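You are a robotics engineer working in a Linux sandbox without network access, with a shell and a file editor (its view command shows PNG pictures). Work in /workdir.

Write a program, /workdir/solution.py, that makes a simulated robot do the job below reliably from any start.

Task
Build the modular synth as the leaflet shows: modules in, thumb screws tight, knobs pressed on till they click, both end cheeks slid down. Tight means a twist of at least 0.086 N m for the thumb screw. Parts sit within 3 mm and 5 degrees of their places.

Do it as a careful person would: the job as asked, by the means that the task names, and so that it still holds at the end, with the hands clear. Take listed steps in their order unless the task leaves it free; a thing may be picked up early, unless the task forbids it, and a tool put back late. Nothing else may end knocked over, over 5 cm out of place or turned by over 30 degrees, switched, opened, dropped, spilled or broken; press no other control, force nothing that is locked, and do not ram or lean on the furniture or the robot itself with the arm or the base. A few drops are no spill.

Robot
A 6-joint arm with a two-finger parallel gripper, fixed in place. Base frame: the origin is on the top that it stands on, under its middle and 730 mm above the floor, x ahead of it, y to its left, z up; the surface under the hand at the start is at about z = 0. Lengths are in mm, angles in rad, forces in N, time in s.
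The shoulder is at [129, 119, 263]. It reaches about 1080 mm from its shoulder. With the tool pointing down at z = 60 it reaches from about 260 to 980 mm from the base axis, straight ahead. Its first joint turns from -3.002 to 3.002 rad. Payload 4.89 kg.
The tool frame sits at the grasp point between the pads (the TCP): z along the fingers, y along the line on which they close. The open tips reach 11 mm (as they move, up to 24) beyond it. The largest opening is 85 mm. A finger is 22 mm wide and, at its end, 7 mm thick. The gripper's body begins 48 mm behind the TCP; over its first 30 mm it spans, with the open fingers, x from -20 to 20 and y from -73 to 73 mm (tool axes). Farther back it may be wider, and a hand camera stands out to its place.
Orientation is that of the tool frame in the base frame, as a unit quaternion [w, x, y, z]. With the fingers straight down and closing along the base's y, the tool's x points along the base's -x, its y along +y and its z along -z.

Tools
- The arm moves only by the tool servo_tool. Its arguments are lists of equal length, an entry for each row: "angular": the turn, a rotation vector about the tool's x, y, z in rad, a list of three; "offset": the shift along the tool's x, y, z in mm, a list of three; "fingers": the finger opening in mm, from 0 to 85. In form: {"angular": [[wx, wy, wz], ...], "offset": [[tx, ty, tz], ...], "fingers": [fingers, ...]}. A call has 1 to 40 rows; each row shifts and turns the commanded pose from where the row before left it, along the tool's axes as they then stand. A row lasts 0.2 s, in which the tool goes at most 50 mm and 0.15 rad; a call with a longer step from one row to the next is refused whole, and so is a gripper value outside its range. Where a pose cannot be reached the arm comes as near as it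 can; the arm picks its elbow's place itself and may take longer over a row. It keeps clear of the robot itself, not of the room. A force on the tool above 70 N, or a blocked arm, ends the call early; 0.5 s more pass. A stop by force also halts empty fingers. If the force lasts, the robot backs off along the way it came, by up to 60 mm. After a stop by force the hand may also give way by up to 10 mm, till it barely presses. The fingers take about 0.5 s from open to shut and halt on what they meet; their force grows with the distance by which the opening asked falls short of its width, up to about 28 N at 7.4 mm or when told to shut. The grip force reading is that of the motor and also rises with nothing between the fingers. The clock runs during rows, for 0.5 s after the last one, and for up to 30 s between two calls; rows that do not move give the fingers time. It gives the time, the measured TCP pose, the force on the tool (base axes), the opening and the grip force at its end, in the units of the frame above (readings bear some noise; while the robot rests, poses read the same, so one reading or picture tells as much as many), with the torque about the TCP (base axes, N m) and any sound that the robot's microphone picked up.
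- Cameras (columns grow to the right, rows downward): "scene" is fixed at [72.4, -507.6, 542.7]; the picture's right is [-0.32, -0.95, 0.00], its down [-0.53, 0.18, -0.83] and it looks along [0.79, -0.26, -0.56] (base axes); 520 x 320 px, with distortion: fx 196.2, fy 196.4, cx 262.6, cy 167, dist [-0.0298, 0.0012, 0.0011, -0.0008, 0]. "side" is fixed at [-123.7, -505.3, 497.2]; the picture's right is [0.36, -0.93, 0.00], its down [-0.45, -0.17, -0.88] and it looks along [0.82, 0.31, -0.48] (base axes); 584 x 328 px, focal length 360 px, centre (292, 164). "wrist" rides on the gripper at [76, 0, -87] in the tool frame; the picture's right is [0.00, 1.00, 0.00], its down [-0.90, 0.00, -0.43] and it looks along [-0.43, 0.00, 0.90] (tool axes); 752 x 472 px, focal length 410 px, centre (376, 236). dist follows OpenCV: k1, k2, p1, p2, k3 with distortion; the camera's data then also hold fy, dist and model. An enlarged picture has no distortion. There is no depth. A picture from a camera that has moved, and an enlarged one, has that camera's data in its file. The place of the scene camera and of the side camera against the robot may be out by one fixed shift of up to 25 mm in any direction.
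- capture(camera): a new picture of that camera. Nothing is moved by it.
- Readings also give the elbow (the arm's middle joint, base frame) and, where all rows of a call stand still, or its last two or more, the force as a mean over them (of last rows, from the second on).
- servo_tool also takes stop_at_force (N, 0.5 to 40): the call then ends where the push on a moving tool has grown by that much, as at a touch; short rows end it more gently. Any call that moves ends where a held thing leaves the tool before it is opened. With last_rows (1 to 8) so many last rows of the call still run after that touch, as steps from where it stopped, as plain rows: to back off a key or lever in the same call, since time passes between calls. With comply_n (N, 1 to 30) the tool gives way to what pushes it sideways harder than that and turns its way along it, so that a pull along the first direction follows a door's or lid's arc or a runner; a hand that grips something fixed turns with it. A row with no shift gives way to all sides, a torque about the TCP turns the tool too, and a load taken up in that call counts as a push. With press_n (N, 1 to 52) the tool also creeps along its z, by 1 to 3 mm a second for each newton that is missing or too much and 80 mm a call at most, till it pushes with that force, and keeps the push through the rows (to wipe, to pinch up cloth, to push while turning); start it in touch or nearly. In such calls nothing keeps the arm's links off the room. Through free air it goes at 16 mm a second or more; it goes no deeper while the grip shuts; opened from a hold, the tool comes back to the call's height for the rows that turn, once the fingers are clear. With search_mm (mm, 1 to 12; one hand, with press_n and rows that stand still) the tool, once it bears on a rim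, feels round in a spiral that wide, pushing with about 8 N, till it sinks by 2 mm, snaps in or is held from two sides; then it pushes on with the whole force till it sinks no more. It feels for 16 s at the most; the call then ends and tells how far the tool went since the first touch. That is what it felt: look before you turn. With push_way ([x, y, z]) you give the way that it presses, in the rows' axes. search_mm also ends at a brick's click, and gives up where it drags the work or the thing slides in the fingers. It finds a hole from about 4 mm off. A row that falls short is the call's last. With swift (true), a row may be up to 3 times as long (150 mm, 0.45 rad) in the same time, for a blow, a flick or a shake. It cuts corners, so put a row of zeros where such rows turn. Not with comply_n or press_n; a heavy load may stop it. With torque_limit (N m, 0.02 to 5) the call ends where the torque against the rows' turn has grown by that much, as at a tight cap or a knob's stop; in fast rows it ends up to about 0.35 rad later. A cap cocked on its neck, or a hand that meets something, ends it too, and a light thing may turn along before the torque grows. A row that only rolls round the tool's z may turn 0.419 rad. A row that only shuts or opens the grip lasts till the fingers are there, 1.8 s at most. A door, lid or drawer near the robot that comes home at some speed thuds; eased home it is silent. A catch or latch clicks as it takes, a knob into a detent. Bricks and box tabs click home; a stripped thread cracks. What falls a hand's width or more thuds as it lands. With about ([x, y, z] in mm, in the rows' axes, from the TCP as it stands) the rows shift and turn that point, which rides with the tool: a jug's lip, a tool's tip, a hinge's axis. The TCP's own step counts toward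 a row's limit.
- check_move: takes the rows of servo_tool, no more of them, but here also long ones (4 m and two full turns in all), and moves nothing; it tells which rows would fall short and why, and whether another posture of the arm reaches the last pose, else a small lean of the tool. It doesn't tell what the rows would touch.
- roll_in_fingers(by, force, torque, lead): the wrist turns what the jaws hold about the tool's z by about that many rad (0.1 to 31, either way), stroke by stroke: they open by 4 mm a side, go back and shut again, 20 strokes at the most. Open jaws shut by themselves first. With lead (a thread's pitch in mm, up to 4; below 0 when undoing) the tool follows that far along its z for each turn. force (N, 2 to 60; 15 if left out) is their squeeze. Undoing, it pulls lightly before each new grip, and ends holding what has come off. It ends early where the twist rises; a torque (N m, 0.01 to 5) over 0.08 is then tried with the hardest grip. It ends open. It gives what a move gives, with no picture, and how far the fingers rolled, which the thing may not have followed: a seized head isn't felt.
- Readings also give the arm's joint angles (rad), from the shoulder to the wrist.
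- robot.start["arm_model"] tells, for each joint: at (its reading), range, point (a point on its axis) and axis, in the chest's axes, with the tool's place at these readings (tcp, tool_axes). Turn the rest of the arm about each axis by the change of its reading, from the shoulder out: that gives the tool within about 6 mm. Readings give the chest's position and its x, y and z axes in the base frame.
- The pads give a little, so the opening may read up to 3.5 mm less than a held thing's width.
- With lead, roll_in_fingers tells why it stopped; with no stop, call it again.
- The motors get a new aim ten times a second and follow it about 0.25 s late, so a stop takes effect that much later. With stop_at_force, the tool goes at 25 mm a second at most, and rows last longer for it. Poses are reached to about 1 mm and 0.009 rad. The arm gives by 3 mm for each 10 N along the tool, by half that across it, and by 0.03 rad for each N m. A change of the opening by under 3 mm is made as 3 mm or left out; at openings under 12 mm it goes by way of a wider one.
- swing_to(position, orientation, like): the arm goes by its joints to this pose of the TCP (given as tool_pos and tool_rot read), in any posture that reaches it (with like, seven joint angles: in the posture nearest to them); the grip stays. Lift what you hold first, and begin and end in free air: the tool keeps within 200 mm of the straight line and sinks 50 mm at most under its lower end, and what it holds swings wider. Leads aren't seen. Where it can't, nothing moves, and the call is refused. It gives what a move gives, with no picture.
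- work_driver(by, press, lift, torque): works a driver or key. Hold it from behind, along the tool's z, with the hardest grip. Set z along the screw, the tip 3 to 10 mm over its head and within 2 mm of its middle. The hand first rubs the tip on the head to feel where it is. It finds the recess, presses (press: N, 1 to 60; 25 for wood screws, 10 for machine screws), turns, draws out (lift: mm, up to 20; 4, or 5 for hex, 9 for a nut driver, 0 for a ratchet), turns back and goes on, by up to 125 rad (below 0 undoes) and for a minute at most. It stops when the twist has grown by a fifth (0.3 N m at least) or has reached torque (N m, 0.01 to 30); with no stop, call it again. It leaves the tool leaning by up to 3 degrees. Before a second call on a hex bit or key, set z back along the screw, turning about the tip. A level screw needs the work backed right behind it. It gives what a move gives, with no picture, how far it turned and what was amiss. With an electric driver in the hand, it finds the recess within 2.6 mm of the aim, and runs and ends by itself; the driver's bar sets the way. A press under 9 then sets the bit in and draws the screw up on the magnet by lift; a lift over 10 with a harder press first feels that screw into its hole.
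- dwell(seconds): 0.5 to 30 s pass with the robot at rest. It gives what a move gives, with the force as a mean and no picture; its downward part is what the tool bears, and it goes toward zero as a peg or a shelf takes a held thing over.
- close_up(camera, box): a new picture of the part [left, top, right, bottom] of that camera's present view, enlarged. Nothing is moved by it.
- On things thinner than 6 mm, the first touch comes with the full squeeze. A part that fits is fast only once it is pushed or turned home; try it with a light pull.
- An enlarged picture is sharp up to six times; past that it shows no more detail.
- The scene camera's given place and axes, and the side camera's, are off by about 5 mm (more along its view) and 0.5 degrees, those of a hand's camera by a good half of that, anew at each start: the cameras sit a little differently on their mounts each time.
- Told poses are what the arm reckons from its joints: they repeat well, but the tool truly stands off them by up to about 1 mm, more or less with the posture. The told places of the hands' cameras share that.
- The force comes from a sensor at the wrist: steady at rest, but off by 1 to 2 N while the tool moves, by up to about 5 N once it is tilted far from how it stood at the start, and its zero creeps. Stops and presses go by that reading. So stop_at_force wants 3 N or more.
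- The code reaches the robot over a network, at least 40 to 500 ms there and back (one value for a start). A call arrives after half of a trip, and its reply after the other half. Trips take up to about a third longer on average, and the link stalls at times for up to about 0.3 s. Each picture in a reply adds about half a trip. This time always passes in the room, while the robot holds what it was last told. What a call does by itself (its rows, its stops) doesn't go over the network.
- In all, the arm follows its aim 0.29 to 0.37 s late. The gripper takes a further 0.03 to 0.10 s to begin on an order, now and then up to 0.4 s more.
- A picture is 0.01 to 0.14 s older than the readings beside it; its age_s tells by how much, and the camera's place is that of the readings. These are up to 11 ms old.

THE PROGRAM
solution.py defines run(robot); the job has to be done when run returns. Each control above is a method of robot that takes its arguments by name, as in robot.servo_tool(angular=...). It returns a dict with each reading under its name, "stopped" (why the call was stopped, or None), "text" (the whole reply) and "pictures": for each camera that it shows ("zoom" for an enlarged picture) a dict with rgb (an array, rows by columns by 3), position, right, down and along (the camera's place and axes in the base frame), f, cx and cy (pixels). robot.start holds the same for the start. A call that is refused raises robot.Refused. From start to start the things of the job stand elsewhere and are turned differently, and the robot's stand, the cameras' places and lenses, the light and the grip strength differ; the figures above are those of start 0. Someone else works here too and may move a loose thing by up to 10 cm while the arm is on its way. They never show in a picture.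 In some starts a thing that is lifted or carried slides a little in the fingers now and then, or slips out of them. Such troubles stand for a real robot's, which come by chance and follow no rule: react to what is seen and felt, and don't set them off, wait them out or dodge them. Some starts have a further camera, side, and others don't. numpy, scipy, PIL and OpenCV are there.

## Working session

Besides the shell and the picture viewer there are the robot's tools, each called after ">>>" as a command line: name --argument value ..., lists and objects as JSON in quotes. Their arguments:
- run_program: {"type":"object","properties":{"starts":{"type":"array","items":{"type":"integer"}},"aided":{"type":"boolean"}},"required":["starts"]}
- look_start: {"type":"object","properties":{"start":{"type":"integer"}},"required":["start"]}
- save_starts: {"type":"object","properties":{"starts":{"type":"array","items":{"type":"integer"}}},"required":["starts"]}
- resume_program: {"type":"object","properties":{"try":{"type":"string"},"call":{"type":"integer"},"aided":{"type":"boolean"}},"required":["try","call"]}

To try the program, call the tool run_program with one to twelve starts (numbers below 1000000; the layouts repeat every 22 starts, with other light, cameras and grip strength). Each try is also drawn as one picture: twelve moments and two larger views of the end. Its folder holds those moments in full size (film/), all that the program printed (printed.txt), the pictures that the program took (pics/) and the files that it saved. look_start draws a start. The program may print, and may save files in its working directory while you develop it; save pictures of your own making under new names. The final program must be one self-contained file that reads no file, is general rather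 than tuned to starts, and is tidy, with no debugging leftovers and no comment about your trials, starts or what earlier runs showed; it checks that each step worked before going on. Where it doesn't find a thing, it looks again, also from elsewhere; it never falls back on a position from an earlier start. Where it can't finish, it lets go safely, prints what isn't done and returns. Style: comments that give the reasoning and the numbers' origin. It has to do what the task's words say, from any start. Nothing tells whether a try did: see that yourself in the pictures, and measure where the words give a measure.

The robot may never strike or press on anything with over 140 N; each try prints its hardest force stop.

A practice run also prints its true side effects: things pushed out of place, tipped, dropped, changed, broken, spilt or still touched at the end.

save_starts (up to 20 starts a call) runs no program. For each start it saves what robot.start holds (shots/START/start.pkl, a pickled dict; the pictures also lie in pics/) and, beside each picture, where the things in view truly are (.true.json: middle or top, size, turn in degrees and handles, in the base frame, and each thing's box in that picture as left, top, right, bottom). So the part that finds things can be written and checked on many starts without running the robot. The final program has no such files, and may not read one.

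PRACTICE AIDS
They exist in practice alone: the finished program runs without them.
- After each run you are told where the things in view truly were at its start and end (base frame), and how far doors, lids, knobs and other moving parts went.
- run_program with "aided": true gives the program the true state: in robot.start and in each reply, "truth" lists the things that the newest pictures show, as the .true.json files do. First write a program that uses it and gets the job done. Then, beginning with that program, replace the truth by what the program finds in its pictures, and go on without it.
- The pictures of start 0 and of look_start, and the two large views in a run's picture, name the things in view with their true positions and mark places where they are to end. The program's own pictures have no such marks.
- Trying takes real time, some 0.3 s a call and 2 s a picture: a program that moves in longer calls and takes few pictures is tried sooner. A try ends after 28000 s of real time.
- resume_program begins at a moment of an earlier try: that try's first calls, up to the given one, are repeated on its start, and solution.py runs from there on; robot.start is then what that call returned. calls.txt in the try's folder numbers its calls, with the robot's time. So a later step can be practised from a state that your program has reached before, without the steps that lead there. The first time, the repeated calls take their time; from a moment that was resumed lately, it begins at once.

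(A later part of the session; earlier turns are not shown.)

```bash
cd /workdir && cat src/50_plan.py src/60_arm.py
```

```text
# ------------------------------------------------------------------------------------------------
# Planning: where the hand can go, and how it can hold a part both where it lies and where it belongs
# ------------------------------------------------------------------------------------------------

# Where each shape can be gripped: the middle of the grip, the axis of closing (None for any way
# across a round thing), the width, how far below that middle the pads may end, and a cost.
GRIPS = {
    MODULE: [((0, 0, 38), X, 12, (7,), 0.0), ((0, 0, 41), Y, 22, (9, 6), 0.8)],
    CHEEK: [((0, y, 49), X, 16, (8,), abs(y) / 40) for y in (0, -20, 20, -42, 42)],
    SCREW: [((0, 0, 21), None, 16, (7, 4), 0.0), ((0, 0, 12), Z, 24, (7,), 1.0)],
    KNOB: [((0, 0, 10), None, 19, (6, 4), 0.0)],
}

PITCHES = np.array([0, 12, -12, 24, -24, 35, -35, 45, -45, 54, -54]) * DEG

# The robot's own base plate, and the space beside it that no camera has looked into.
STAND = Thing("stand", Shape([box((-200, 165), span(225), (0, 110)), box((-400, 70), (-900, 0), (0, 300))]), np.eye(4))

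# Nothing loose is higher than the skiff with its knobs, 75 mm, wherever someone may have put it.
CLEAR_HEIGHT = 90.0

# A place for a part: its pose, how far above that the fingers let go, and the turns that do as well.
Place = collections.namedtuple("Place", "frame let_go spins")
Grasp = collections.namedtuple("Grasp", "tool hover lifted opening width held askew")


class World:
    """All that is known to stand on the table, and the questions that a move has to ask of it."""

    def __init__(self, kinematics):
        self.kinematics = kinematics
        self.room = self.skiff = self.strip = None
        self.loose, self.filled = [], []
        # A module has a little play in its bay, and takes its shafts and its hole along.
        self.offsets = collections.defaultdict(pose)

    @property
    def modules(self):
        return sum(seat.shape is MODULE for seat in self.filled)

    @property
    def assembly(self):
        return Thing("skiff", skiff_with(self.modules), self.skiff.frame)

    def around_assembly(self):
        return self.loose + [self.seated(seat) for seat in self.filled if seat.shape is not MODULE]

    def seated(self, seat):
        # A screw has to find the rail's hole, wherever the panel's is.
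        offset = pose() if seat.shape is SCREW else self.offsets[seat.host or seat]
        return Thing(seat.name, seat.shape, self.skiff.frame @ offset @ seat.frame)

    def place_of(self, seat):
        return Place(self.seated(seat).frame, seat.way[-1][1], np.arange(24) * np.pi / 12 if seat.shape.flanks else [0.0])

    def things(self, but=None):
        known = [self.room and self.room.leaflet, self.skiff, self.strip, *self.loose]
        return [thing for thing in known if thing and thing is not but] + [
            self.seated(seat) for seat in self.filled if seat is not but]

    def arm_balls(self, joints):
        """The forearm and the wrist's two elbows, as balls: their middles and radii."""
        tool, elbow, end, across = self.kinematics.chain(joints)
        knee = end + self.kinematics.sideways * across
        wrist = tool[:3, 3] - self.kinematics.tool * tool[:3, 2]
        middles = [*np.linspace(elbow, end, 8)[2:], end - 25 * across, end + 60 * across, knee,
                   knee - 25 * unit(wrist - knee), wrist, wrist - 25 * tool[:3, 2]]
        return np.array(middles), np.full(len(middles), 62.0)

    def spare(self, tool, opening, things, held=None):
        """By how much the arm, the hand and what it holds clear everything, up to 15 mm."""
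        joints = self.kinematics.solve(tool)
        if joints is None:
            return -np.inf
        hand = hand_at(round(opening))
        points, room = apply(tool, hand.points), hand.room
        balls, radii = self.arm_balls(joints)
        least = min(15.0, (spatial.distance.cdist(balls[:7], points) - radii[:7, None]).min())
        if held is not None:
            points = np.vstack([points, apply(tool @ held.frame, held.shape.points)])
            room = np.r_[room, np.full(len(held.shape.points), 1.5)]
        least = min(least, (STAND.gap(points[points[:, 0] < 200]) - 5).min(initial=np.inf))
        if self.room:
            # Only the fingers go so low that they could meet a small thing that was overlooked.
            least = min(least, (points[:, 2] - np.maximum(self.room.height(points), 20 * (room > 4)) - room).min())
        points, room = np.vstack([points, balls]), np.r_[room, radii]
        if self.room:
            walls = np.minimum(self.room.far - points[:, 0], points[:, 1] - self.room.side) - 3
            least = min(least, (np.minimum(walls, points[:, 2]) - room).min())
        low = points[:, 2] - room
        for thing in things:
            middle = thing.middle
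            near = low < middle[2] + thing.shape.radius + 15
            near[near] = np.linalg.norm(points[near] - middle, axis=1) < thing.shape.radius + room[near] + 15
            if least >= 0 and near.any():
                least = min(least, (thing.gap(points[near]) - room[near]).min())
        return least

    def spare_along(self, poses, opening, things, held=None):
        least = np.inf
        for tool in poses:
            least = min(least, self.spare(tool, opening, things, held))
            if least < 0:
                break
        return least

    def sweep(self, joints, goal, step):
        """Poses at most step mm apart that take the joints evenly to a goal."""
        target = self.kinematics.solve(goal)
        for count in itertools.count(max(1, int(distance(self.kinematics.chain(joints)[0], goal) / step))):
            poses = [self.kinematics.chain(between)[0] for between in np.linspace(joints, target, count + 1)]
            if all(distance(*pair) < step and np.linalg.norm(turn_between(*pair)) < 0.14 for pair in zip(poses, poses[1:])):
                return poses[1:-1] + [goal]

    def raised(self, tool, opening, held, height):
        """The pose straight above, with all of the hand over a height; drawn in where reach demands."""
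        lowest = apply(tool, hand_at(round(opening)).points)[:, 2].min()
        if held is not None:
            lowest = min(lowest, apply(tool @ held.frame, held.shape.points)[:, 2].min())
        for inward in (0, 15, 40, 80, 140):
            above = shift(max(height - lowest, 0) * Z - inward * unit(tool[:3, 3] * (1, 1, 0))) @ tool
            if self.kinematics.solve(above) is not None:
                return above
        return None

    def route(self, tool, joints, goal, opening, held):
        """Poses that lead up, across and down to a goal without touching anything."""
        things, hub = self.things(), shift((550, -180, 330)) @ downward(-0.4)
        if self.kinematics.solve(goal) is None:
            raise Trouble("a pose is out of reach")
        for height, by_way_of in itertools.product((CLEAR_HEIGHT, 170, 280), ([], [hub])):
            ends = [self.raised(end, opening, held, height) for end in (tool, goal)]
            if ends[0] is None or ends[1] is None:
                continue
            across, at = [], self.kinematics.solve(ends[0]) if distance(tool, ends[0]) > 1 else joints
            for stop in [*by_way_of, ends[1]]:
                across, at = across + self.sweep(at, stop, 45), self.kinematics.solve(stop)
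            up, down = straight(tool, ends[0], 30), straight(ends[1], goal, 22)
            halves = [between(*pair, 0.5) for pair in zip(across, across[1:])]
            if (self.spare_along(across[1:-1] + halves, opening, things, held) >= 4
                    and self.spare_along(up[:-1] + down[:-1], opening, things, held) >= 0):
                return up + across + down
        raise Trouble("there is no free way for the arm")

    def views(self, thing, away):
        """Free poses from which the camera sees a thing, clear above the fingertips, with their worth."""
        things, outward = self.things(), np.arctan2(thing.middle[1], thing.middle[0])
        others = [other for other in things if distance(other.frame, thing.frame) > 0.1]
        for aside, pitch in itertools.product(np.arange(-2.5, 2.6, 0.5), (0.05, -0.3, -0.6)):
            tool = aimed_at(thing.middle, outward + aside, pitch, away)
            if self.spare(tool, 85, things) >= 10:
                eye = apply(tool, CAMERA_AT)
                seen = in_sight(eye, thing.outline(eye)[0], thing, others).mean()
                yield tool, unit(thing.middle - eye), seen - 0.03 * abs(aside) + 0.05 * pitch

    def ways_to(self, place, held, width, things, enough=np.inf):
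        """Tool poses that set a held thing in a place, with their spare room, the best first."""
        found = []
        for spin in place.spins:
            tool = shift(place.let_go * Z) @ place.frame @ turn(spin * Z) @ inverse(held.frame)
            if tool[2, 2] > -0.55:
                continue
            above = [shift(rise * Z) @ tool for rise in (0, 12, 35, 80)]
            spare = min(self.spare(tool, width, things), self.spare_along(above, width + LET_GO, things))
            if spare >= 0:
                # A wrist near the middle of its range leaves room to correct the aim.
                found.append((min(spare, 4) - 0.4 * abs(self.kinematics.solve(tool)[5]), tool))
                if len(found) >= enough:
                    break
        return [tool for _, tool in sorted(found, key=lambda pair: -pair[0])]

    def grasps(self, part, askew):
        """The grasps that reach a part and lift it without touching anything else, the best first."""
        others, waiting = self.things(but=part), []
        for cost, tool, width, held in sorted(grips_on(part, askew), key=lambda grip: grip[0]):
            while waiting and waiting[0][0] <= cost:
                yield heapq.heappop(waiting)[2]
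            if self.spare(tool, width + 6, others) < 0 or self.spare(tool, width, others) < 0:
                continue
            extra = next((extra for extra in (16, 10, 6) if self.spare(tool, width + extra, others + [part]) >= 0), None)
            if extra is None:
                continue
            back = -tool[:3, 2]
            hover = next((shift(85 * way) @ tool for way in (unit(back + Z), back, Z) if self.spare_along(
                [shift(far * way) @ tool for far in (8, 20, 35, 55, 85)], width + extra, others + [part]) >= 0), None)
            lifted = next((shift(UNSEAT * Z + 70 * way) @ tool for way in (Z, unit(back + Z), back) if self.spare_along(
                [shift(UNSEAT * Z + far * way) @ tool for far in (0, 15, 35, 70)], width, others, held) >= 0), None)
            if hover is not None and lifted is not None:
                cost += 0.02 * (16 - extra) + 0.1 * abs(self.kinematics.solve(tool)[5])
                heapq.heappush(waiting, (cost, id(tool), Grasp(tool, hover, lifted, width + extra, width, held, askew)))
        yield from (grasp for _, _, grasp in sorted(waiting))

    def direct_grasp(self, part, place):
        things = self.things(but=part)
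        return next((grasp for grasp in itertools.islice(self.grasps(part, False), 40)
                     if self.ways_to(place, grasp.held, grasp.width, things, enough=1)), None)

    def any_grasps(self, part):
        return itertools.chain(self.grasps(part, False), self.grasps(part, True))

    @contextlib.contextmanager
    def without(self, part):
        loose, self.loose = self.loose, [thing for thing in self.loose if thing is not part]
        yield
        self.loose = loose

    def blockers(self, part):
        """The loose parts nearby without which the hand could get at a part."""
        found = []
        for other in self.loose:
            if other is not part and other.name != "clutter" and other.gap(part.middle[None])[0] < 170:
                with self.without(other):
                    found += [other] * (next(self.any_grasps(part), None) is not None)
        return found

    def free_spots(self, but):
        """Bare places on the table with the most room round them, where the arm works easily."""
        points = level(5, 10).reshape(-1, 3)
        # Wood farther than this from the side wall may be the floor: the table is 800 mm deep.
        bare = self.room.bare.copy()
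        bare[MAP_Y > self.room.side + 780] = False
        for thing in self.room.explained:
            bare |= thing.gap(level(thing.middle[2]).reshape(-1, 3)).reshape(bare.shape) < 15
        room = np.minimum(CELL * ndimage.distance_transform_edt(bare)[::10, ::10].ravel(), 130)
        for thing in self.things(but):
            room = np.minimum(room, thing.gap(points))
        worth = room - 0.15 * np.abs(np.hypot(points[:, 0], points[:, 1]) - 620) + 0.1 * points[:, 1]
        spots = []
        for index in np.argsort(-worth)[:300]:
            if all(np.linalg.norm(points[index, :2] - spot[:2]) > 70 for spot in spots):
                spots.append(np.r_[points[index, :2], room[index]])
        return spots[:4]

    def stopovers(self, part, place):
        """Places on the table from which a part can be taken straight to its own place."""
        rest = shift(8 * Z) @ LYING @ shift(-12 * Z) if part.shape is SCREW else np.eye(4)
        turns = [0.0] if part.shape is KNOB else np.array([0, 1, -1, 2, -2, 3, -3, 4]) * np.pi / 4
        spins = np.arange(12) * np.pi / 6 if part.shape.flanks else [0.0]
        for (x, y, room), yaw in itertools.product(self.free_spots(part), turns):
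            frame = flat(x, y, np.pi + np.arctan2(y, x) + yaw) @ rest
            with self.without(part):
                good = room > part.shape.radius + 5 and self.direct_grasp(part.at(frame), place)
            if good:
                yield Place(frame, 1.0, spins)

    def relay(self, part, place):
        """A grasp and a stopover by way of which a part can get to its place, or None."""
        grasps, things = list(itertools.islice(self.any_grasps(part), 12)), self.things(but=part)
        for stopover in self.stopovers(part, place) if grasps else ():
            for grasp in grasps:
                if self.ways_to(stopover, grasp.held, grasp.width, things, enough=1):
                    return grasp, stopover
        return None


CAMERA_AT = np.array([76.3, 0.0, -87.0])
# The line of sight through row 170 of the wrist picture, in tool axes; the fingertips stay below row 290.
CLEAR_SIGHT = np.array([-np.sin(0.285), 0.0, np.cos(0.285)])
# A screw stands 10 mm deep in the strip, so every lift begins straight up.
UNSEAT = 13.0
# The fingers let go by opening this much more than the part's width.
LET_GO = 8.0


def aimed_at(point, yaw, pitch, away):
    """The tool pose from which the camera sees a point from so far away, clear of the fingers."""
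    return shift(point) @ downward(yaw, pitch) @ shift(-CAMERA_AT - away * CLEAR_SIGHT)


def between(first, second, share):
    moved = first @ turn(share * turn_between(first, second))
    moved[:3, 3] += share * (second[:3, 3] - first[:3, 3])
    return moved


def straight(first, second, step):
    """Poses along a straight line, without the first one; none if the two are the same."""
    rows = max(distance(first, second) / step, np.linalg.norm(turn_between(first, second)) / 0.12)
    count = int(np.ceil(rows - 1e-6))
    return [between(first, second, (index + 1) / count) for index in range(count)]


def grips_on(part, askew):
    """Every way to close the fingers on a resting part: (cost, tool pose, width, the part in the tool).

    Where room or reach runs out, a grip may be askew. The part then swings round to the pads, or
    at least is held well enough to be set down in a better place.
    """
    axes, is_round = part.frame[:3, :3], bool(part.shape.flanks)
    upright = abs(axes[2, 2]) > 0.9
    swivels = (0,) if is_round and upright else (0, 15, -15, 30, -30) if is_round else (0, 10, -10, 20, -20)
    slants = list(itertools.product(swivels, (0, 7, -7, 14, -14)))[1:] if askew else [(0, 0)]
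    for middle, axis, width, depths, cost in GRIPS[part.shape]:
        middle = apply(part.frame, middle)
        if axis is None and upright:
            yaws = np.arange(24) * np.pi / 12
        else:
            across = np.cross(axes[:, 2], Z) if axis is None else axes @ axis
            if abs(across[2]) > 0.3:
                continue
            yaws = np.arctan2(across[1], across[0]) + np.array([-0.5, 0.5]) * np.pi
        for yaw, pitch, depth in itertools.product(yaws, PITCHES, depths[:1] if askew else depths):
            # The pad's lowest corner ends depth under the grip's middle, and at the middle's height
            # the pad reaches equally far ahead of it and behind it.
            slope, ahead = abs(pitch) + 1e-6, heading(yaw) * (1 if pitch <= 0 else -1)
            behind = depth * np.tan(slope)
            centring = (min(depth / np.tan(slope), 2 * PAD_HALF / np.cos(slope) - behind) - behind) / 2
            tips = middle + (PAD_HALF * np.cos(slope) - centring) * ahead + (PAD_HALF * np.sin(slope) - depth) * Z
            square = shift(tips) @ downward(yaw, pitch) @ shift(-tip_depth(width) * Z)
            held = part.at(inverse(square) @ part.frame)
            # A lying screw is best taken at a slant, with the camera on top: a quarter turn then stands
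            # it up with the hand slanting the other way, and the camera sees it from the side.
            price = cost + 0.1 * (depths[0] - depth) + 0.2 * max(-pitch, 0) + abs(pitch - 0.9 * (part.shape is SCREW and not upright))
            for swivel, roll in slants:
                # The lower finger has to stay off the table.
                rise = (width / 2 + 11) * np.sin(abs(roll) * DEG) * (1 if is_round else 0.5)
                tool = twisted(square, middle, np.r_[rise * Z, roll * DEG * heading(yaw)])
                tool = twisted(tool, middle, np.r_[0, 0, 0, swivel * DEG * Z])
                yield price + (abs(swivel) + 3 * abs(roll)) / 15, tool, width, held


# ------------------------------------------------------------------------------------------------
# The arm: moves, the gripper and the wrist camera
# ------------------------------------------------------------------------------------------------

class Slipped(Trouble):
    """The fingers no longer hold what they held."""


class Arm:
    def __init__(self, robot):
        self.robot, self.reading, self.lens = robot, robot.start, Lens()
        self.opening = min(self.width, 85.0)
        # What the fingers hold, as a thing in the tool frame, and how wide it was when they closed.
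        self.held, self.held_width = None, 0.0
        self.heard = []
        first = Picture(robot.start["pictures"]["wrist"], self.lens, self.tool, self.width)
        self.camera_in_tool, self.optics = inverse(self.tool) @ first.told, (first.size, first.focal)

    @property
    def tool(self):
        w, x, y, z = self.reading["tool_rot"]
        return pose(Rotation.from_quat([x, y, z, w]).as_matrix(), self.reading["tool_pos"])

    @property
    def joints(self):
        return np.delete(self.reading["joint angles"], 2)

    @property
    def width(self):
        return self.reading["gripper_width"]

    @property
    def carried(self):
        return self.held.at(self.tool @ self.held.frame)

    def call(self, name, **arguments):
        try:
            self.reading = getattr(self.robot, name)(**arguments)
        except self.robot.Refused as refusal:
            raise Trouble(f"{name} was refused: {refusal}") from refusal
        self.heard += [row for row in self.reading["text"].splitlines() if row.startswith("heard")]
        if self.held is not None and self.width < self.held_width - 4:
            name, self.held = self.held.name, None
            raise Slipped(f"the {name} left the fingers")
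        return self.reading["stopped"]

    def follow(self, poses, touch=None):
        """Go through the poses. With touch, stop where the push grows by that many N and say if it did."""
        poses = [self.tool, *poses]
        for first in range(0, len(poses) - 1, 40):
            pairs = list(zip(poses[first:first + 40], poses[first + 1:]))
            stopped = self.call(
                "servo_tool", angular=[turn_between(*pair).tolist() for pair in pairs],
                offset=[(inverse(here) @ there)[:3, 3].tolist() for here, there in pairs],
                fingers=[float(self.opening)] * len(pairs), **({"stop_at_force": touch} if touch else {}))
            if stopped and touch:
                return True
            if stopped:
                raise Trouble(f"a move was stopped: {stopped}")
        if distance(self.tool, poses[-1]) > 12:
            raise Trouble("a move fell short")
        return False

    def line(self, goal, step=20.0, touch=None):
        return self.follow(straight(self.tool, goal, step), touch)

    def settle(self, goal, point=(0, 0, 0), within=0.35):
        """Poses are reached to about 1 mm. Nudging brings a point of the tool closer, in plan, than that."""
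        for _ in range(4):
            if np.linalg.norm((apply(self.tool, point) - apply(goal, point))[:2]) < within:
                break
            self.line(goal)

    def set_fingers(self, opening):
        self.opening = opening
        self.follow([self.tool] * 3)

    def picture(self, *things, margin=10.0):
        """A new wrist picture: the whole view, or enlarged so that things and a margin round them fill it."""
        if things:
            size, focal = self.optics
            into = inverse(self.tool @ self.camera_in_tool @ self.lens.error)
            local = np.vstack([apply(into @ thing.frame, thing.shape.points) for thing in things])
            depth = np.maximum(local[:, 2:], 30)
            low, high = (np.clip(pick(size / 2 + focal * (local[:, :2] + side * margin) / depth, axis=0), 0, size)
                         for pick, side in ((np.min, -1), (np.max, 1)))
            # Enlarging shows more detail up to six times.
            half = size / 2 * max(((high - low) / size).max(), 1 / 5.5)
            middle = np.clip((low + high) / 2, half, size - half)
            corners = np.rint(np.r_[middle - half, middle + half]).astype(int).tolist()
            data = self.robot.close_up(camera="wrist", box=corners)["pictures"]["zoom"]
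        else:
            data = self.robot.capture(camera="wrist")["pictures"]["wrist"]
        return Picture(data, self.lens, self.tool, self.width, self.held and self.carried)
```

```bash
cd /workdir && cat src/70_job.py
```

```text
# ------------------------------------------------------------------------------------------------
# The job
# ------------------------------------------------------------------------------------------------

class Seat:
    """Where a part ends, in the skiff's frame.

    host is the seat of the module that the part goes into, if any. way lists the points (outward, up)
    by which it goes there: at the first it is about to meet what it fits into, and at the last the
    fingers let go.
    """

    def __init__(self, label, name, shape, frame, host, way):
        self.label, self.name, self.shape, self.frame, self.host, self.way = label, name, shape, frame, host, way


def list_seats():
    """The leaflet's steps in their order."""
    panel = RAIL_TOP + PANEL_THICK
    # A module's can has to pass between the rails, beside pins that end 59 mm up.
    modules = [Seat(f"{name} module", name, MODULE, flat(x, 0, 0, MODULE_SEATED), None, [(0, 59 - MODULE_SEATED), (0, 0)])
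               for name, x in zip(MODULES, BAYS)]
    # A tight screw's collar lies on the panel. It stands by itself once its tip is 2 mm into the rail.
    screws = [Seat(f"thumb screw of the {module.name}", "screw", SCREW, flat(x, HOLE_Y, 0, panel - 10), module, [(0, 10), (0, 5.5)])
              for module, x in zip(modules, BAYS)]
    # A knob clicks home just above the nut, 11.5 mm down the shaft.
    knobs = [Seat(f"{row} {name}", name, KNOB, flat(x, y, 0, panel + 3.5), module, [(0, 11.5), (0, 0)])
             for name, module, x in zip(KNOBS, modules, BAYS) for row, y in (("rear", SHAFT_Y), ("front", -SHAFT_Y))]
    # A cheek keeps off the rails' ends until the dovetail's tapered top is in its slot, and ends on the
    # floor plate. The inner finger cannot follow it below the panels.
    cheeks = [Seat(f"{end} cheek", "cheek", CHEEK, flat(side * (RAIL_END + CHEEK_HALF + 0.3), 0, yaw, FLOOR_TOP), None,
                   [(1.5, panel - FLOOR_TOP), (1.5, 43), (0, 38), (0, 12)])
              for end, side, yaw in (("left", -1, np.pi), ("right", 1, 0))]
    return modules + screws + knobs + cheeks


# Camera places (x, y, z, yaw, pitch) for an overview: two rows along the table, above the leaflet's
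# top, and two views across it.
STATIONS = ((250, -130, 480, 0, 0.2), (430, -130, 480, 0, 0.2), (610, -130, 480, 0, 0.2), (790, -100, 410, 0, -0.1),
            (830, -200, 400, -1.3, 0), (750, -400, 410, 0, -0.1), (600, -400, 480, 0, 0.2), (420, -400, 480, 0, 0.2),
            (240, -400, 480, 0, 0.2), (400, -130, 480, -1.8, 0.1))
# Each new overview is shifted and turned (x, y, yaw), so that it sees what was hidden before.
DETOURS = ((0, 0, 0), (-50, 50, -0.3), (25, -25, -0.5), (-20, 20, 0.25))
# Views (yaw, pitch, distance) that differ enough to tell the camera's error from the skiff's place.
SKIFF_VIEWS = ((-2.2, 0.1, 280), (-0.9, -0.45, 300), (-0.2, 0.45, 400), (0.9, 0, 240), (2.2, 0.1, 280))

# Where a part lands beside its hole, the aim is shifted by each of these in turn (mm, in the seat's axes).
PROBES = ((0, 0), (0, 0), (1, 0), (-1, 0), (0, 1), (0, -1), (1.3, 1.3), (-1.3, -1.3), (1.3, -1.3), (-1.3, 1.3))

# The wrist's force reading is off by up to 2 N while it moves, so a touch is twice that.
TOUCH = 4.0
# The task asks for 0.086 N m; the wrist's reading of it wavers by about 0.02.
TIGHT, PITCH = 0.11, 0.7


class Lost(Trouble):
    """A thing is not where it was last seen."""


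class Builder:
    def __init__(self, robot):
        self.arm, self.world = Arm(robot), World(Kinematics(robot.start))
        self.seats, self.finished = list_seats(), []
        self.surveys = 0

    # ---- moving and looking ----

    def travel(self, goal, opening=None):
        arm = self.arm
        if opening is not None and arm.held is None:
            arm.opening = opening
        width = arm.held_width if arm.held else max(arm.width, arm.opening)
        # The still row lets the arm, which lags by a third of a second, come to rest before a picture.
        arm.follow(self.world.route(arm.tool, arm.joints, goal, width, arm.held) + [goal])

    def pictures_from(self, poses, *things):
        """Pictures from those of the poses that the arm can get to."""
        pictures = []
        for tool in poses:
            if self.world.spare(tool, 85, self.world.things(), self.arm.held) >= 10:
                self.travel(tool, 85.0)
                pictures.append(self.arm.picture(*things, margin=25))
        if len(pictures) < 3:
            raise Trouble("there are too few places to look from")
        return pictures

    def look_at(self, thing, liking=lambda sight: 0.0):
        """An enlarged picture of a thing from the free place that shows it best."""
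        for away in (250, 330, 420):
            views = list(self.world.views(thing, away))
            if views:
                self.travel(max(views, key=lambda view: view[2] + liking(view[1]))[0], 85.0)
                return self.arm.picture(thing, margin=14)
        raise Trouble(f"there is no place to look at the {thing.name} from")

    # ---- finding ----

    def survey(self):
        """Find the room, the skiff and all loose parts anew."""
        arm, world = self.arm, self.world
        x, y, aside = DETOURS[self.surveys % len(DETOURS)]
        self.surveys += 1
        if world.room is None:
            arm.line(shift(max(380 - arm.tool[2, 3], 0) * Z) @ arm.tool, 40)
        pictures = self.pictures_from(shift(np.add(place, (x, y, 0))) @ downward(yaw + aside, pitch) @ shift(-CAMERA_AT)
                                      for *place, yaw, pitch in STATIONS)
        if world.skiff is None:
            # Most of the middle of the work space is bare table.
            middle = level(0, 5)[40:85, 25:85]
            arm.lens.table = np.nanmedian([picture.sample(middle, picture.tints) for picture in pictures], axis=(0, 1, 2))
        if world.skiff is None or support(world.assembly, pictures, world.around_assembly()) < SURE:
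            self.locate_skiff(pictures)
        survey = Survey(pictures)
        room = Room(survey)
        fixed = [world.skiff, *map(world.seated, world.filled)]
        for thing in fixed:
            survey.strike(thing)
        wanted = [seat.name for seat in self.seats if seat not in world.filled]
        if arm.held:
            wanted.remove(arm.held.name)
        world.strip, world.loose = find_parts(survey, wanted, [room.leaflet, *fixed])
        room.note_clutter(survey)
        world.room = room

    def locate_skiff(self, overview):
        """Find the skiff and which way round it stands, and on first sight calibrate the camera on it."""
        arm, world = self.arm, self.world
        survey = Survey(overview)
        room, shape = Room(survey), skiff_with(world.modules)
        worth, skiff = find_skiff(survey, shape)
        if worth < FAINT:
            raise Lost("the skiff was not found")
        survey.strike(skiff)
        room.note_clutter(survey)
        first = world.skiff is None
        world.room, world.skiff, world.strip, world.loose = room, Thing("skiff", SKIFF, skiff.frame), None, []
        top = apply(skiff.frame, RAIL_TOP * Z)
        outward = np.arctan2(top[1], top[0] - 60) - 0.25
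        pictures = self.pictures_from((aimed_at(top, outward + yaw, pitch, away) for yaw, pitch, away in SKIFF_VIEWS), skiff)
        ends = [fit_resting(end, pictures, [], reach=12) for end in (skiff, turned_round(skiff))]
        if first:
            ends = [calibrate(arm.lens, ends[0], pictures, [])]
            ends.append(turned_round(ends[0]))
        skiff = max(ends, key=lambda end: lead_over(end, turned_round(end), pictures, []) if world.modules else hole_depth(end, pictures))
        if first:
            skiff = calibrate(arm.lens, skiff, pictures, [])
        if support(skiff, pictures, []) < SURE:
            world.skiff = None if first else world.skiff
            raise Lost("what looked like the skiff is something else")
        world.skiff = world.skiff.at(skiff.frame)

    def inspect(self, part):
        """Look closely at a loose part: is it there, is it what it seemed, and which way round is it?"""
        world, name = self.world, part.name
        others = world.things(but=part)
        if part.shape is CHEEK:
            # The slot shows in a slanting view of a broad face, and the other face is plain.
            pictures = [self.look_at(part, lambda sight: min(side * sight @ part.frame[:3, 0], 0.6)) for side in (-1, 1)]
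        else:
            pictures = [self.look_at(part)]
        if part.shape.flanks:
            worth, seen = find_small(name, *apply(part.frame, (part.shape.high[2] - 6) * Z)[:2], world.strip, pictures, others)
        else:
            worth, seen = best_of([part], pictures, others, 8)
            ends = [fit_resting(end, pictures, others, 2) for end in (seen, turned_round(seen))]
            seen = ends[0] if lead_over(*ends, pictures, others) > 0 else ends[1]
        if worth < SURE:
            part.name = "clutter"
            return False
        part.name, part.shape, part.frame = seen.name, seen.shape, seen.frame
        return seen.name == name

    def candidates(self, name):
        """Each loose part that a close look bears out as the one wanted, the likeliest first."""
        for part in list(self.world.loose):
            if part.name == name and self.inspect(part):
                yield part

    # ---- picking up and putting down ----

    def fetch(self, seat):
        """End up holding a part for the seat, in a grasp that can put it there."""
        place = self.world.place_of(seat)
        # At worst another part is moved out of the way, and this one is set down twice.
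        for _ in range(4):
            blocked = []
            for part in self.candidates(seat.name):
                grasp = self.world.direct_grasp(part, place)
                if grasp:
                    return self.take(part, grasp)
                if self.bring_nearer(part):
                    break
                blocked.append(part)
            else:
                if not any(self.inspect(other) and self.bring_nearer(other) for part in blocked for other in self.world.blockers(part)):
                    break
        raise Lost(f"no {seat.name} was found that the hand can get at")

    def bring_nearer(self, part):
        """Move a part to a free place from which it can be taken to its seat. False if there is no way."""
        seat = next((seat for seat in self.seats if seat.name == part.name and seat not in self.world.filled), None)
        plan = seat and self.world.relay(part, self.world.place_of(seat))
        if plan:
            self.take(part, plan[0])
            self.put_down([plan[1]])
        return bool(plan)

    def take(self, part, grasp):
        arm, world = self.arm, self.world
        self.travel(grasp.hover, grasp.opening)
        pictures, others = [arm.picture(part)], world.things(but=part)
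        seen = fit_resting(part, pictures, others, reach=4)
        if merit(seen, pictures, others) < FAINT:
            raise Lost(f"the {part.name} is no longer where it was")
        correction = seen.frame @ inverse(part.frame)
        tool, part.frame = correction @ grasp.tool, seen.frame
        arm.line(between(arm.tool, tool, 0.7), 15, touch=TOUCH)
        arm.settle(between(correction @ grasp.hover, tool, 0.7), within=0.6)
        if arm.line(tool, 5, touch=TOUCH) and distance(arm.tool, tool) > 2.5:
            arm.line(grasp.hover)
            raise Lost(f"the hand met something on its way to the {part.name}")
        arm.set_fingers(0.0)
        if abs(arm.width - grasp.width) > (9 if grasp.askew else 2.5):
            width = arm.width
            arm.set_fingers(grasp.opening)
            arm.line(grasp.hover)
            raise Lost(f"the fingers closed to {width:.0f} mm on the {part.name}, not to {grasp.width:.0f}")
        world.loose.remove(part)
        arm.held, arm.held_width = grasp.held, min(arm.width, grasp.width)
        arm.follow(straight(arm.tool, shift(UNSEAT * Z) @ tool, 5) + straight(shift(UNSEAT * Z) @ tool, correction @ grasp.lifted, 15))

    def measure_held(self, picture):
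        arm = self.arm
        worth, seen = fit_held(arm.carried, picture.of_carried(), apply(arm.tool, (tip_depth(arm.held_width) - 6) * Z))
        if worth < SURE:
            raise Trouble(f"the {seen.name} does not sit in the fingers as it should")
        arm.held = seen.at(inverse(arm.tool) @ seen.frame)

    def let_go(self):
        arm = self.arm
        part, arm.held = arm.carried, None
        arm.set_fingers(arm.held_width + LET_GO)
        arm.follow(straight(arm.tool, shift(20 * Z) @ arm.tool, 7) + straight(shift(20 * Z) @ arm.tool, shift(70 * Z) @ arm.tool, 25))
        return part

    def put_down(self, places):
        """Set what is held on the table, in the first of the places that the hand can get to."""
        arm, world = self.arm, self.world
        for place in places:
            for tool in world.ways_to(place, arm.held, arm.held_width, world.things())[:1]:
                self.travel(shift(30 * Z) @ tool)
                arm.line(shift(10 * Z) @ tool, 10, touch=TOUCH) or arm.line(shift(-4 * Z) @ tool, 2, touch=TOUCH)
                part = self.let_go()
                world.loose.insert(0, part.at(shift((place.frame[2, 3] - part.frame[2, 3]) * Z) @ part.frame))
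                return
        raise Trouble(f"there is no place to put the {arm.held.name} down")

    # ---- building ----

    def measure_skiff(self, seat):
        """From one picture, refit what the hand holds, the skiff, and the module that a seat belongs to."""
        arm, world = self.arm, self.world
        pictures = [arm.picture(world.seated(seat.host or seat), *[arm.carried] if arm.held else [], margin=15)]
        if arm.held:
            self.measure_held(pictures[0])
        others = world.around_assembly()
        seen = fit(world.assembly, pictures, others, [[4, 0, 0, 0, 0, 0], [0, 4, 0, 0, 0, 0], [0, 0, 0, 0, 0, 0.02]],
                   world.seated(seat).middle, reach=4)
        if support(seen, pictures, others) < SURE:
            raise Lost("the skiff is no longer where it was")
        world.skiff = world.skiff.at(seen.frame)
        if seat.host:
            module = fit_resting(world.seated(seat.host), pictures, world.things(but=seat.host), reach=1.5)
            world.offsets[seat.host] = inverse(world.skiff.frame) @ module.frame @ inverse(seat.host.frame)

    def aim(self, seat, near):
        """The tool pose, close to a given one, at which the held part would be fully home."""
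        arm, frame = self.arm, self.world.seated(seat).frame
        if seat.shape.flanks:
            frame = frame @ turn(yaw_of(inverse(frame) @ near @ arm.held.frame) * Z)
        return frame @ inverse(arm.held.frame)

    def insert(self, seat):
        """Bring the held part into its seat and let go."""
        arm, world = self.arm, self.world
        ways = world.ways_to(world.place_of(seat), arm.held, arm.held_width, world.things())
        if not ways:
            raise Trouble(f"the {seat.name} cannot be put in as it is held")
        home = ways[0]

        def at(outward, up, miss=(0, 0)):
            return shift(world.seated(seat).frame[:3, :3] @ (outward + miss[0], miss[1], up)) @ home

        (outward, meets), (_, last) = seat.way[0], seat.way[-1]
        home = self.aim(seat, home)
        self.travel(at(outward, meets + 40))
        self.measure_skiff(seat)
        for miss in PROBES:
            home = self.aim(seat, home)
            arm.follow(straight(arm.tool, at(outward, meets + 6), 10) + [at(outward, meets + 6)], touch=2 * TOUCH)
            self.measure_skiff(seat)
            home = self.aim(seat, home)
            arm.settle(at(outward, meets + 3, miss), arm.held.frame[:3, 3])
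            # A part that ends on something is sent 2 mm farther, so that the touch tells when it is there.
            stops = [arm.tool] + [at(*point, miss) for point in seat.way[:-1]] + [at(0, last or -2, miss)]
            arm.follow([row for pair in zip(stops, stops[1:]) for row in straight(*pair, 1.5)], touch=1.5 * TOUCH)
            self.measure_held(arm.picture(arm.carried))
            short = (inverse(world.seated(seat).frame) @ arm.carried.frame)[2, 3] - last
            if short < 2.5:
                self.let_go()
                world.filled.append(seat)
                return
            arm.line(shift((meets + 6 - last - short) * Z) @ arm.tool, 4)
        raise Trouble(f"the {seat.label} does not go in")

    def measure_seated(self, seat):
        """How far above its seat a part is. Raises Lost if it is not there."""
        world = self.world
        part, others = world.seated(seat), world.things(but=seat)
        pictures = [self.look_at(part, lambda sight: min(np.hypot(*sight[:2]), 0.7))]
        rise = seat.way[-1][1] / 2
        seen = fit(part.at(shift(rise * Z) @ part.frame), pictures, others,
                   [[0, 0, rise + 3, 0, 0, 0], [0.5, 0, 0, 0, 0, 0], [0, 0.5, 0, 0, 0, 0]], reach=rise + 3)
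        if merit(seen, pictures, others) < FAINT:
            world.filled.remove(seat)
            raise Lost(f"the {seat.label} is not in its place")
        return seen.frame[2, 3] - part.frame[2, 3]

    def hand_over(self, point, opening, rise, yaws):
        """Bring the fingertips, pointing down, to rise mm above a point. Returns their pose at the point."""
        world = self.world
        poses = [shift(point) @ downward(yaw, pitch) @ shift(-tip_depth(opening) * Z) for pitch in (0, -0.15, -0.3) for yaw in yaws]
        things = world.things()
        free = [tool for tool in poses if world.spare_along([shift(up * Z) @ tool for up in (3, 15, rise)], opening, things) >= 0]
        if not free:
            raise Trouble("the hand cannot get at the skiff from above")
        tool = min(free, key=lambda tool: abs(world.kinematics.solve(tool)[5]) + 100 * (1 + tool[2, 2]))
        self.travel(shift(rise * Z) @ tool, opening)
        return tool

    def tighten(self, seat, height):
        """Turn a screw by its head until the twist has risen to TIGHT."""
        arm, world = self.arm, self.world
        # The tips stay 4 mm above the panel when the screw is down.
        grip = apply(world.seated(seat).frame, (0, 0, 14.5 + height))
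        tool = self.hand_over(grip, 28.0, 45, yaw_of(world.skiff.frame) + np.arange(8) * np.pi / 4)
        before = world.seated(seat).frame
        self.measure_skiff(seat)
        tool = shift(world.seated(seat).frame[:3, 3] - before[:3, 3]) @ tool
        arm.settle(shift(14 * Z) @ tool, tip_depth(16) * Z)
        if arm.line(tool, 3, touch=TOUCH):
            raise Trouble(f"the hand met something on its way to the {seat.label}")
        arm.settle(tool, tip_depth(16) * Z, within=0.5)
        stopped = None
        for _ in range(6):
            stopped = stopped or arm.call("roll_in_fingers", by=25, force=15, torque=TIGHT, lead=PITCH)
        arm.opening = arm.width
        arm.line(shift(60 * Z) @ arm.tool, 15)
        if "torque asked" not in (stopped or ""):
            raise Trouble(f"the {seat.label} did not come tight: {stopped}")

    def press(self, seat, height, force):
        """Push a part down with the closed fingertips."""
        arm, world = self.arm, self.world
        top = apply(world.seated(seat).frame, (0, 0, seat.shape.high[2]))
        tool = self.hand_over(top + max(height, 0) * Z, 0.0, 30, yaw_of(world.skiff.frame) + np.arange(4) * np.pi / 2)
        arm.settle(shift(5 * Z) @ tool, tip_depth(0) * Z, within=0.6)
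        # The arm gives by 0.3 mm for each newton.
        arm.line(shift(-(max(height, 0) + 0.3 * force + 4) * Z) @ tool, 1.5, touch=force)
        arm.line(shift(40 * Z) @ tool, 15)

    def finish(self, seat, sounds):
        """Do what a part needs after it is let go, and check that it is home."""
        arm = self.arm
        height = self.measure_seated(seat)
        for force in (22, 28, 34):
            if seat.shape is SCREW:
                self.tighten(seat, height)
            elif seat.shape is KNOB or height > 1.5:
                self.press(seat, height, force)
            else:
                return
            height = self.measure_seated(seat)
            if height < 1.5 and (seat.shape is not KNOB or any("snap" in sound for sound in arm.heard[sounds:])):
                return
        raise Trouble(f"the {seat.label} is not home: it stands {height:.1f} mm high")

    def build(self, seat):
        """One step of the leaflet. After a mishap, everything is looked for anew."""
        arm, world, sounds = self.arm, self.world, len(self.arm.heard)
        for attempt in range(ATTEMPTS):
            try:
                if attempt or world.skiff is None:
                    self.survey()
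                if seat not in world.filled:
                    if arm.held is None:
                        self.fetch(seat)
                    sounds = len(arm.heard)
                    self.insert(seat)
                self.finish(seat, sounds)
                self.finished.append(seat)
                return
            except Trouble as trouble:
                print(f"{seat.label}: {trouble}")
        raise Trouble(f"the {seat.label} failed {ATTEMPTS} times")


ATTEMPTS = 4


def run(robot):
    builder = Builder(robot)
    try:
        for seat in builder.seats:
            builder.build(seat)
    except Trouble as trouble:
        print(trouble)
    left = [seat.label for seat in builder.seats if seat not in builder.finished]
    print("Not done: " + ", ".join(left) if left else "The synth is built.")
```

```bash
cd /workdir && ls runs && cat lg.sh ev.py ed.py dv.py t7.py t9.py && wc -l runs/014_start0/log.txt && nproc && free -g
```

```text
003_start0
004_start0
005_start0
006_start0
007_start0
008_start0
009_start0
010_start0
010_start1
010_start2
011_start10
011_start11
011_start12
011_start3
011_start4
011_start5
011_start6
011_start7
011_start8
011_start9
012_start0
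013_start0
014_start0
#!/bin/bash
# lg.sh run from to  : compact log by call numbers
awk -v a=$2 -v b=$3 '$1>=a && $1<=b' /workdir/runs/$1/log.txt | grep -v -E 'measure_held \.|measure_skiff [a-z]|hand_over|let_go$|loose |yellow knob$' | sed -e 's/stopped in row \([0-9]*\): the force.*aske/TOUCH r\1/' -e 's/  */ /g' | cut -c1-${4:-170}
"""ev.py run pics(a,b,c-d) [cols] [cell height] [crop]"""
from dv import *
R=Run(sys.argv[1]); pics=[i for p in sys.argv[2].split(',') for i in (range(int(p.split('-')[0]),int(p.split('-')[-1])+1))]
n=int(sys.argv[3]) if len(sys.argv)>3 else 4; h=int(sys.argv[4]) if len(sys.argv)>4 else 280; crop=len(sys.argv)<=5
best={}
for w,r,th,P,O in R.events(pics=pics):
    for p in P[-2:]:
        k=(p.index,w)
        if k not in best or w!='inspect' or r>best[k][0]: best[k]=(r,label(overlay(p,[th],O,crop=crop),f'p{p.index} {w[:12]} {th.name[:6]} {r:.2f}',h))
sheet([best[k][1] for k in sorted(best)],n,int(h*1.5),h)
def sub(f,a,b,n=1):
    f='/workdir/src/'+f; s=open(f).read(); assert a in s,(f,a); open(f,'w').write(s.replace(a,b,n))
def cut(f,a,b,new):
    f='/workdir/src/'+f; s=open(f).read(); i=s.index(a); j=s.index(b,i) if b else len(s); open(f,'w').write(s[:i]+new+s[j:])
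G,SH,FI,SU,PL,AR,JO='10_geometry.py','20_shapes.py','30_fit.py','40_survey.py','50_plan.py','60_arm.py','70_job.py'
import glob,pickle,time,sys
exec(''.join(open(f).read() for f in sorted(glob.glob('/workdir/src/*.py'))))
np.set_printoptions(precision=2,suppress=True,linewidth=200)
def load(s):
    m,tr,log=pickle.load(open(f'/workdir/data/log{s}.pkl','rb')); mount=Lens(); seen=[]
    for l in log:
        if l['name'][0]!='g':
            l['P']=Picture(l['pic'],mount,l['tool'],l['w']); l['P'].rgb=l['pic']['rgb']
    for l in log[:8]:
        for t in l['truth']:
            if true_thing(t) and not any(t['name']==o['name'] and t['centre']==o['centre'] for o in seen): seen.append(t)
    return mount,log,seen
def true_thing(t):
    n=t['name']; x,y,z=t['centre']; yaw=t['yaw']*DEG
    if 'skiff' in n: return Thing('skiff',SKIFF,flat(x,y,yaw))
    if 'module' in n: return Thing(n.split()[0],MODULE,flat(x,y,yaw,26. if z>45 else 0))
    if 'cheek' in n: return Thing('cheek',CHEEK,flat(x,y,yaw))
    if 'knob' in n: return Thing(n,KNOB,flat(x,y,0,0 if z<12 else z-8.5))
    if 'screw' in n: return Thing('screw',SCREW,flat(x,y,0,z-12) if z>12 else flat(x,y,yaw,8)@turn(np.pi/2*Y)@shift(-12*Z))
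def overlay(P,things,others=(),k=2,crop=True):
    im=cv2.resize(P.rgb[...,::-1].copy(),None,fx=k,fy=k,interpolation=cv2.INTER_CUBIC); allp=[]
    for th in things:
        tr=Trace(th,P,others,1.)
        if not len(tr.points): continue
        pl,w=tr.nearest(np.zeros(len(tr.points)),2*tr.noise)
        for p,ww in zip(P.project(tr.points)-.5,w):
            q=(p+.5)*k-.5; allp.append(q); cv2.circle(im,(int(q[0]*16),int(q[1]*16)),20,(0,255,0) if ww>.4 else (255,0,255),-1,cv2.LINE_AA,4)
    if crop and allp:
        a=np.maximum(np.min(allp,0)-25,0).astype(int); b=(np.max(allp,0)+25).astype(int); im=im[a[1]:b[1],a[0]:b[0]]
    return im
def sheet(ims,n,w,h,out='/workdir/v/a.png'):
    M=np.zeros((h*((len(ims)+n-1)//n),w*n,3),np.uint8)
    for i,im in enumerate(ims):
        s=min(w/im.shape[1],h/im.shape[0]); im=cv2.resize(im,(max(1,int(im.shape[1]*s)),max(1,int(im.shape[0]*s))),interpolation=cv2.INTER_AREA)
        M[i//n*h:i//n*h+im.shape[0],i%n*w:i%n*w+im.shape[1]]=im
    cv2.imwrite(out,M)
def err(m): return np.r_[m.error[:3,3],Rotation.from_matrix(m.error[:3,:3]).as_rotvec()/DEG]
import json,os
SHP=dict(SKIFF=SKIFF, MODULE=MODULE, CHEEK=CHEEK, SCREW=SCREW, KNOB=KNOB, STRIP=STRIP, LEAFLET=LEAFLET, **{f'sk{i}': skiff_with(i) for i in range(5)})
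class Run:
    def __init__(s,d):
        s.d=d if '/' in d else 'runs/'+d; s.files=[f for f in sorted(glob.glob(s.d+'/pics/*.png'),key=lambda f:int(os.path.basename(f).split('_')[0])) if not os.path.basename(f).startswith('000_')]
        s.ev=pickle.load(open(s.d+'/events.pkl','rb')); s.lens=Lens()
    def dec(s,o):
        if isinstance(o,tuple) and o[0]=='T': return Thing(o[1],SHP.get(o[2]),o[3])
        if isinstance(o,tuple) and o[0]=='P':
            f=s.files[o[1]-1]; j=json.load(open(f[:-3]+'json')); j['rgb']=cv2.imread(f)[...,::-1].copy()
            P=Picture(j,s.lens,o[2],o[3],*s.dec(o[4])); P.rgb=j['rgb']; P.index=o[1]; return P
        if isinstance(o,list): return [s.dec(x) for x in o]
        return o
    def events(s,who=None,name=None,pics=None):
        for w,kind,r,th,P,O,lens in s.ev:
            if (who and w not in who) or (name and not any(n in th[1] for n in name.split(','))) or (pics and P[-1][1] not in pics): continue
            s.lens.__dict__.update(lens); yield w,r,s.dec(th),s.dec(P),s.dec(O)
def label(im,t,h=300):
    im=cv2.resize(im,None,fx=h/im.shape[0],fy=h/im.shape[0],interpolation=cv2.INTER_AREA) if im.shape[0]>h else im.copy()
    cv2.putText(im,t,(3,16),0,.5,(0,0,0),3); cv2.putText(im,t,(3,16),0,.5,(255,255,255),1); return im
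# planner test on stored worlds
from dv import *
SH=lambda n: MODULE if n in MODULES else CHEEK if n=='cheek' else SCREW if n=='screw' else KNOB
def world_of(s):
    d=pickle.load(open(f'data/world{s}.pkl','rb')); st=pickle.load(open(f'shots/{s}/start.pkl','rb'))
    W=World(Kinematics(st)); R=Room.__new__(Room); R.far,R.side,R.bare,R.heights=d['far'],d['side'],d['bare'],d['heights']; R.leaflet=Thing('leaflet',LEAFLET,d['leaflet'])
    R.heights=cv2.resize(R.heights,level(0,2).shape[1::-1],interpolation=cv2.INTER_NEAREST); R.heights[143:]=0; R.heights[98:,12:]=np.minimum(R.heights[98:,12:],42)
    W.room=R; W.skiff=Thing('skiff',SKIFF,d['skiff']); W.strip=Thing('strip',STRIP,d['strip']); W.loose=[Thing(n,SH(n),f) for n,f in d['parts']]
    R.explained=W.loose+[W.skiff,W.strip]; return W
if __name__=='__main__':
  for s in map(int,sys.argv[1:]):
    W=world_of(s); out=[]; T0=time.time(); seats=list_seats(); home=shift((550,-180,330))@downward(0)
    def desc(g):
        t=f'{np.degrees(np.arccos(min(1,-g.tool[2,2]))):.0f}'+'a'*g.askew+'e'*(g.width==24)
        try: W.route(home,W.kinematics.solve(home),g.hover,g.opening,None); W.route(g.lifted,W.kinematics.solve(g.lifted),home,g.width,g.held)
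        except Trouble as e: t+='NOROUTE'
        return t
    def nearer(p):
        st=next(x for x in seats if x.name==p.name and x not in W.filled); plan=W.relay(p,W.place_of(st))
        if plan:
            W.loose.remove(p); t=desc(plan[0]); W.loose.insert(0,p); p.frame=plan[1].frame; return t+'>'
    for seat in seats:
        t0=time.time(); part=next((p for p in W.loose if p.name==seat.name),None)
        if part is None: out.append(seat.name[:3]+':none'); W.filled.append(seat); continue
        place=W.place_of(seat); tag=''
        if not any(list(W.views(part,a)) for a in (250,330,420)): tag+='NOVIEW'
        for k in range(4):
            g=W.direct_grasp(part,place)
            if g: W.loose.remove(part); tag+=desc(g); break
            t=nearer(part)
            if not t:
                for o in W.blockers(part):
                    t=nearer(o)
                    if t: t=f'[{o.name} {t}]'; break
            if not t: tag+=f'FAIL{np.round(part.middle[:2])}'; W.loose.remove(part); break
            tag+=t
        W.filled.append(seat); out.append(f'{seat.name[:3]}:{tag}'+(f'({time.time()-t0:.0f}s)' if time.time()-t0>4 else ''))
    print(s,' '.join(out),round(time.time()-T0),flush=True)
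from t7 import *
F={7:[(922,-451),(1010,-443)],0:[(925,-473)],1:[(983,-491)],2:[(370,-496)],10:[(542,-398)],11:[(1007,-325)],5:[(870,-537)],6:[(425,-548)]}
rng=np.random.default_rng(0)
for s,ms in F.items():
  W=world_of(s); W.loose=[p for p in W.loose if p.shape is not MODULE]
  for m in ms:
    part=min(W.loose,key=lambda p:np.linalg.norm(p.middle[:2]-m)); mid=apply(part.frame,(0,0,10 if part.shape is KNOB else 19))
    for nocheek in (0,1):
        oth=[t for t in W.things(but=part) if not(nocheek and t.shape is CHEEK)]; res=[]
        for i in range(5000):
            yaw=rng.uniform(-np.pi,np.pi); pitch=rng.uniform(-1.05,1.05); roll=rng.uniform(-.25,.25)
            R=downward(yaw,pitch,roll); w=30
            tool=shift(mid)@R@shift((rng.uniform(-6,6),0,-20)); P=apply(tool,hand_at(w).points); tool=shift((4.5-P[:,2].min())*Z)@tool
            if W.kinematics.solve(tool) is None: continue
            sp=W.spare(tool,w,oth)
            if sp>0: res.append((sp,yaw/DEG,pitch/DEG,roll/DEG,np.arcsin(abs(tool[:3,1]@part.frame[:3,2]))/DEG))
        res=np.array(res).reshape(-1,5)
        print(s,m,part.name,'nocheek',nocheek,'n',len(res),'minroll',[np.round(r) for r in res[np.argsort(abs(res[:,3]))][:2]], 'off-axis',np.round(np.percentile(res[:,4],[0,50,100])) if len(res) else '')
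572 runs/014_start0/log.txt
2
               total        used        free      shared  buff/cache   available
Mem:               3           0           3           0           0           3
Swap:              0           0           0
```

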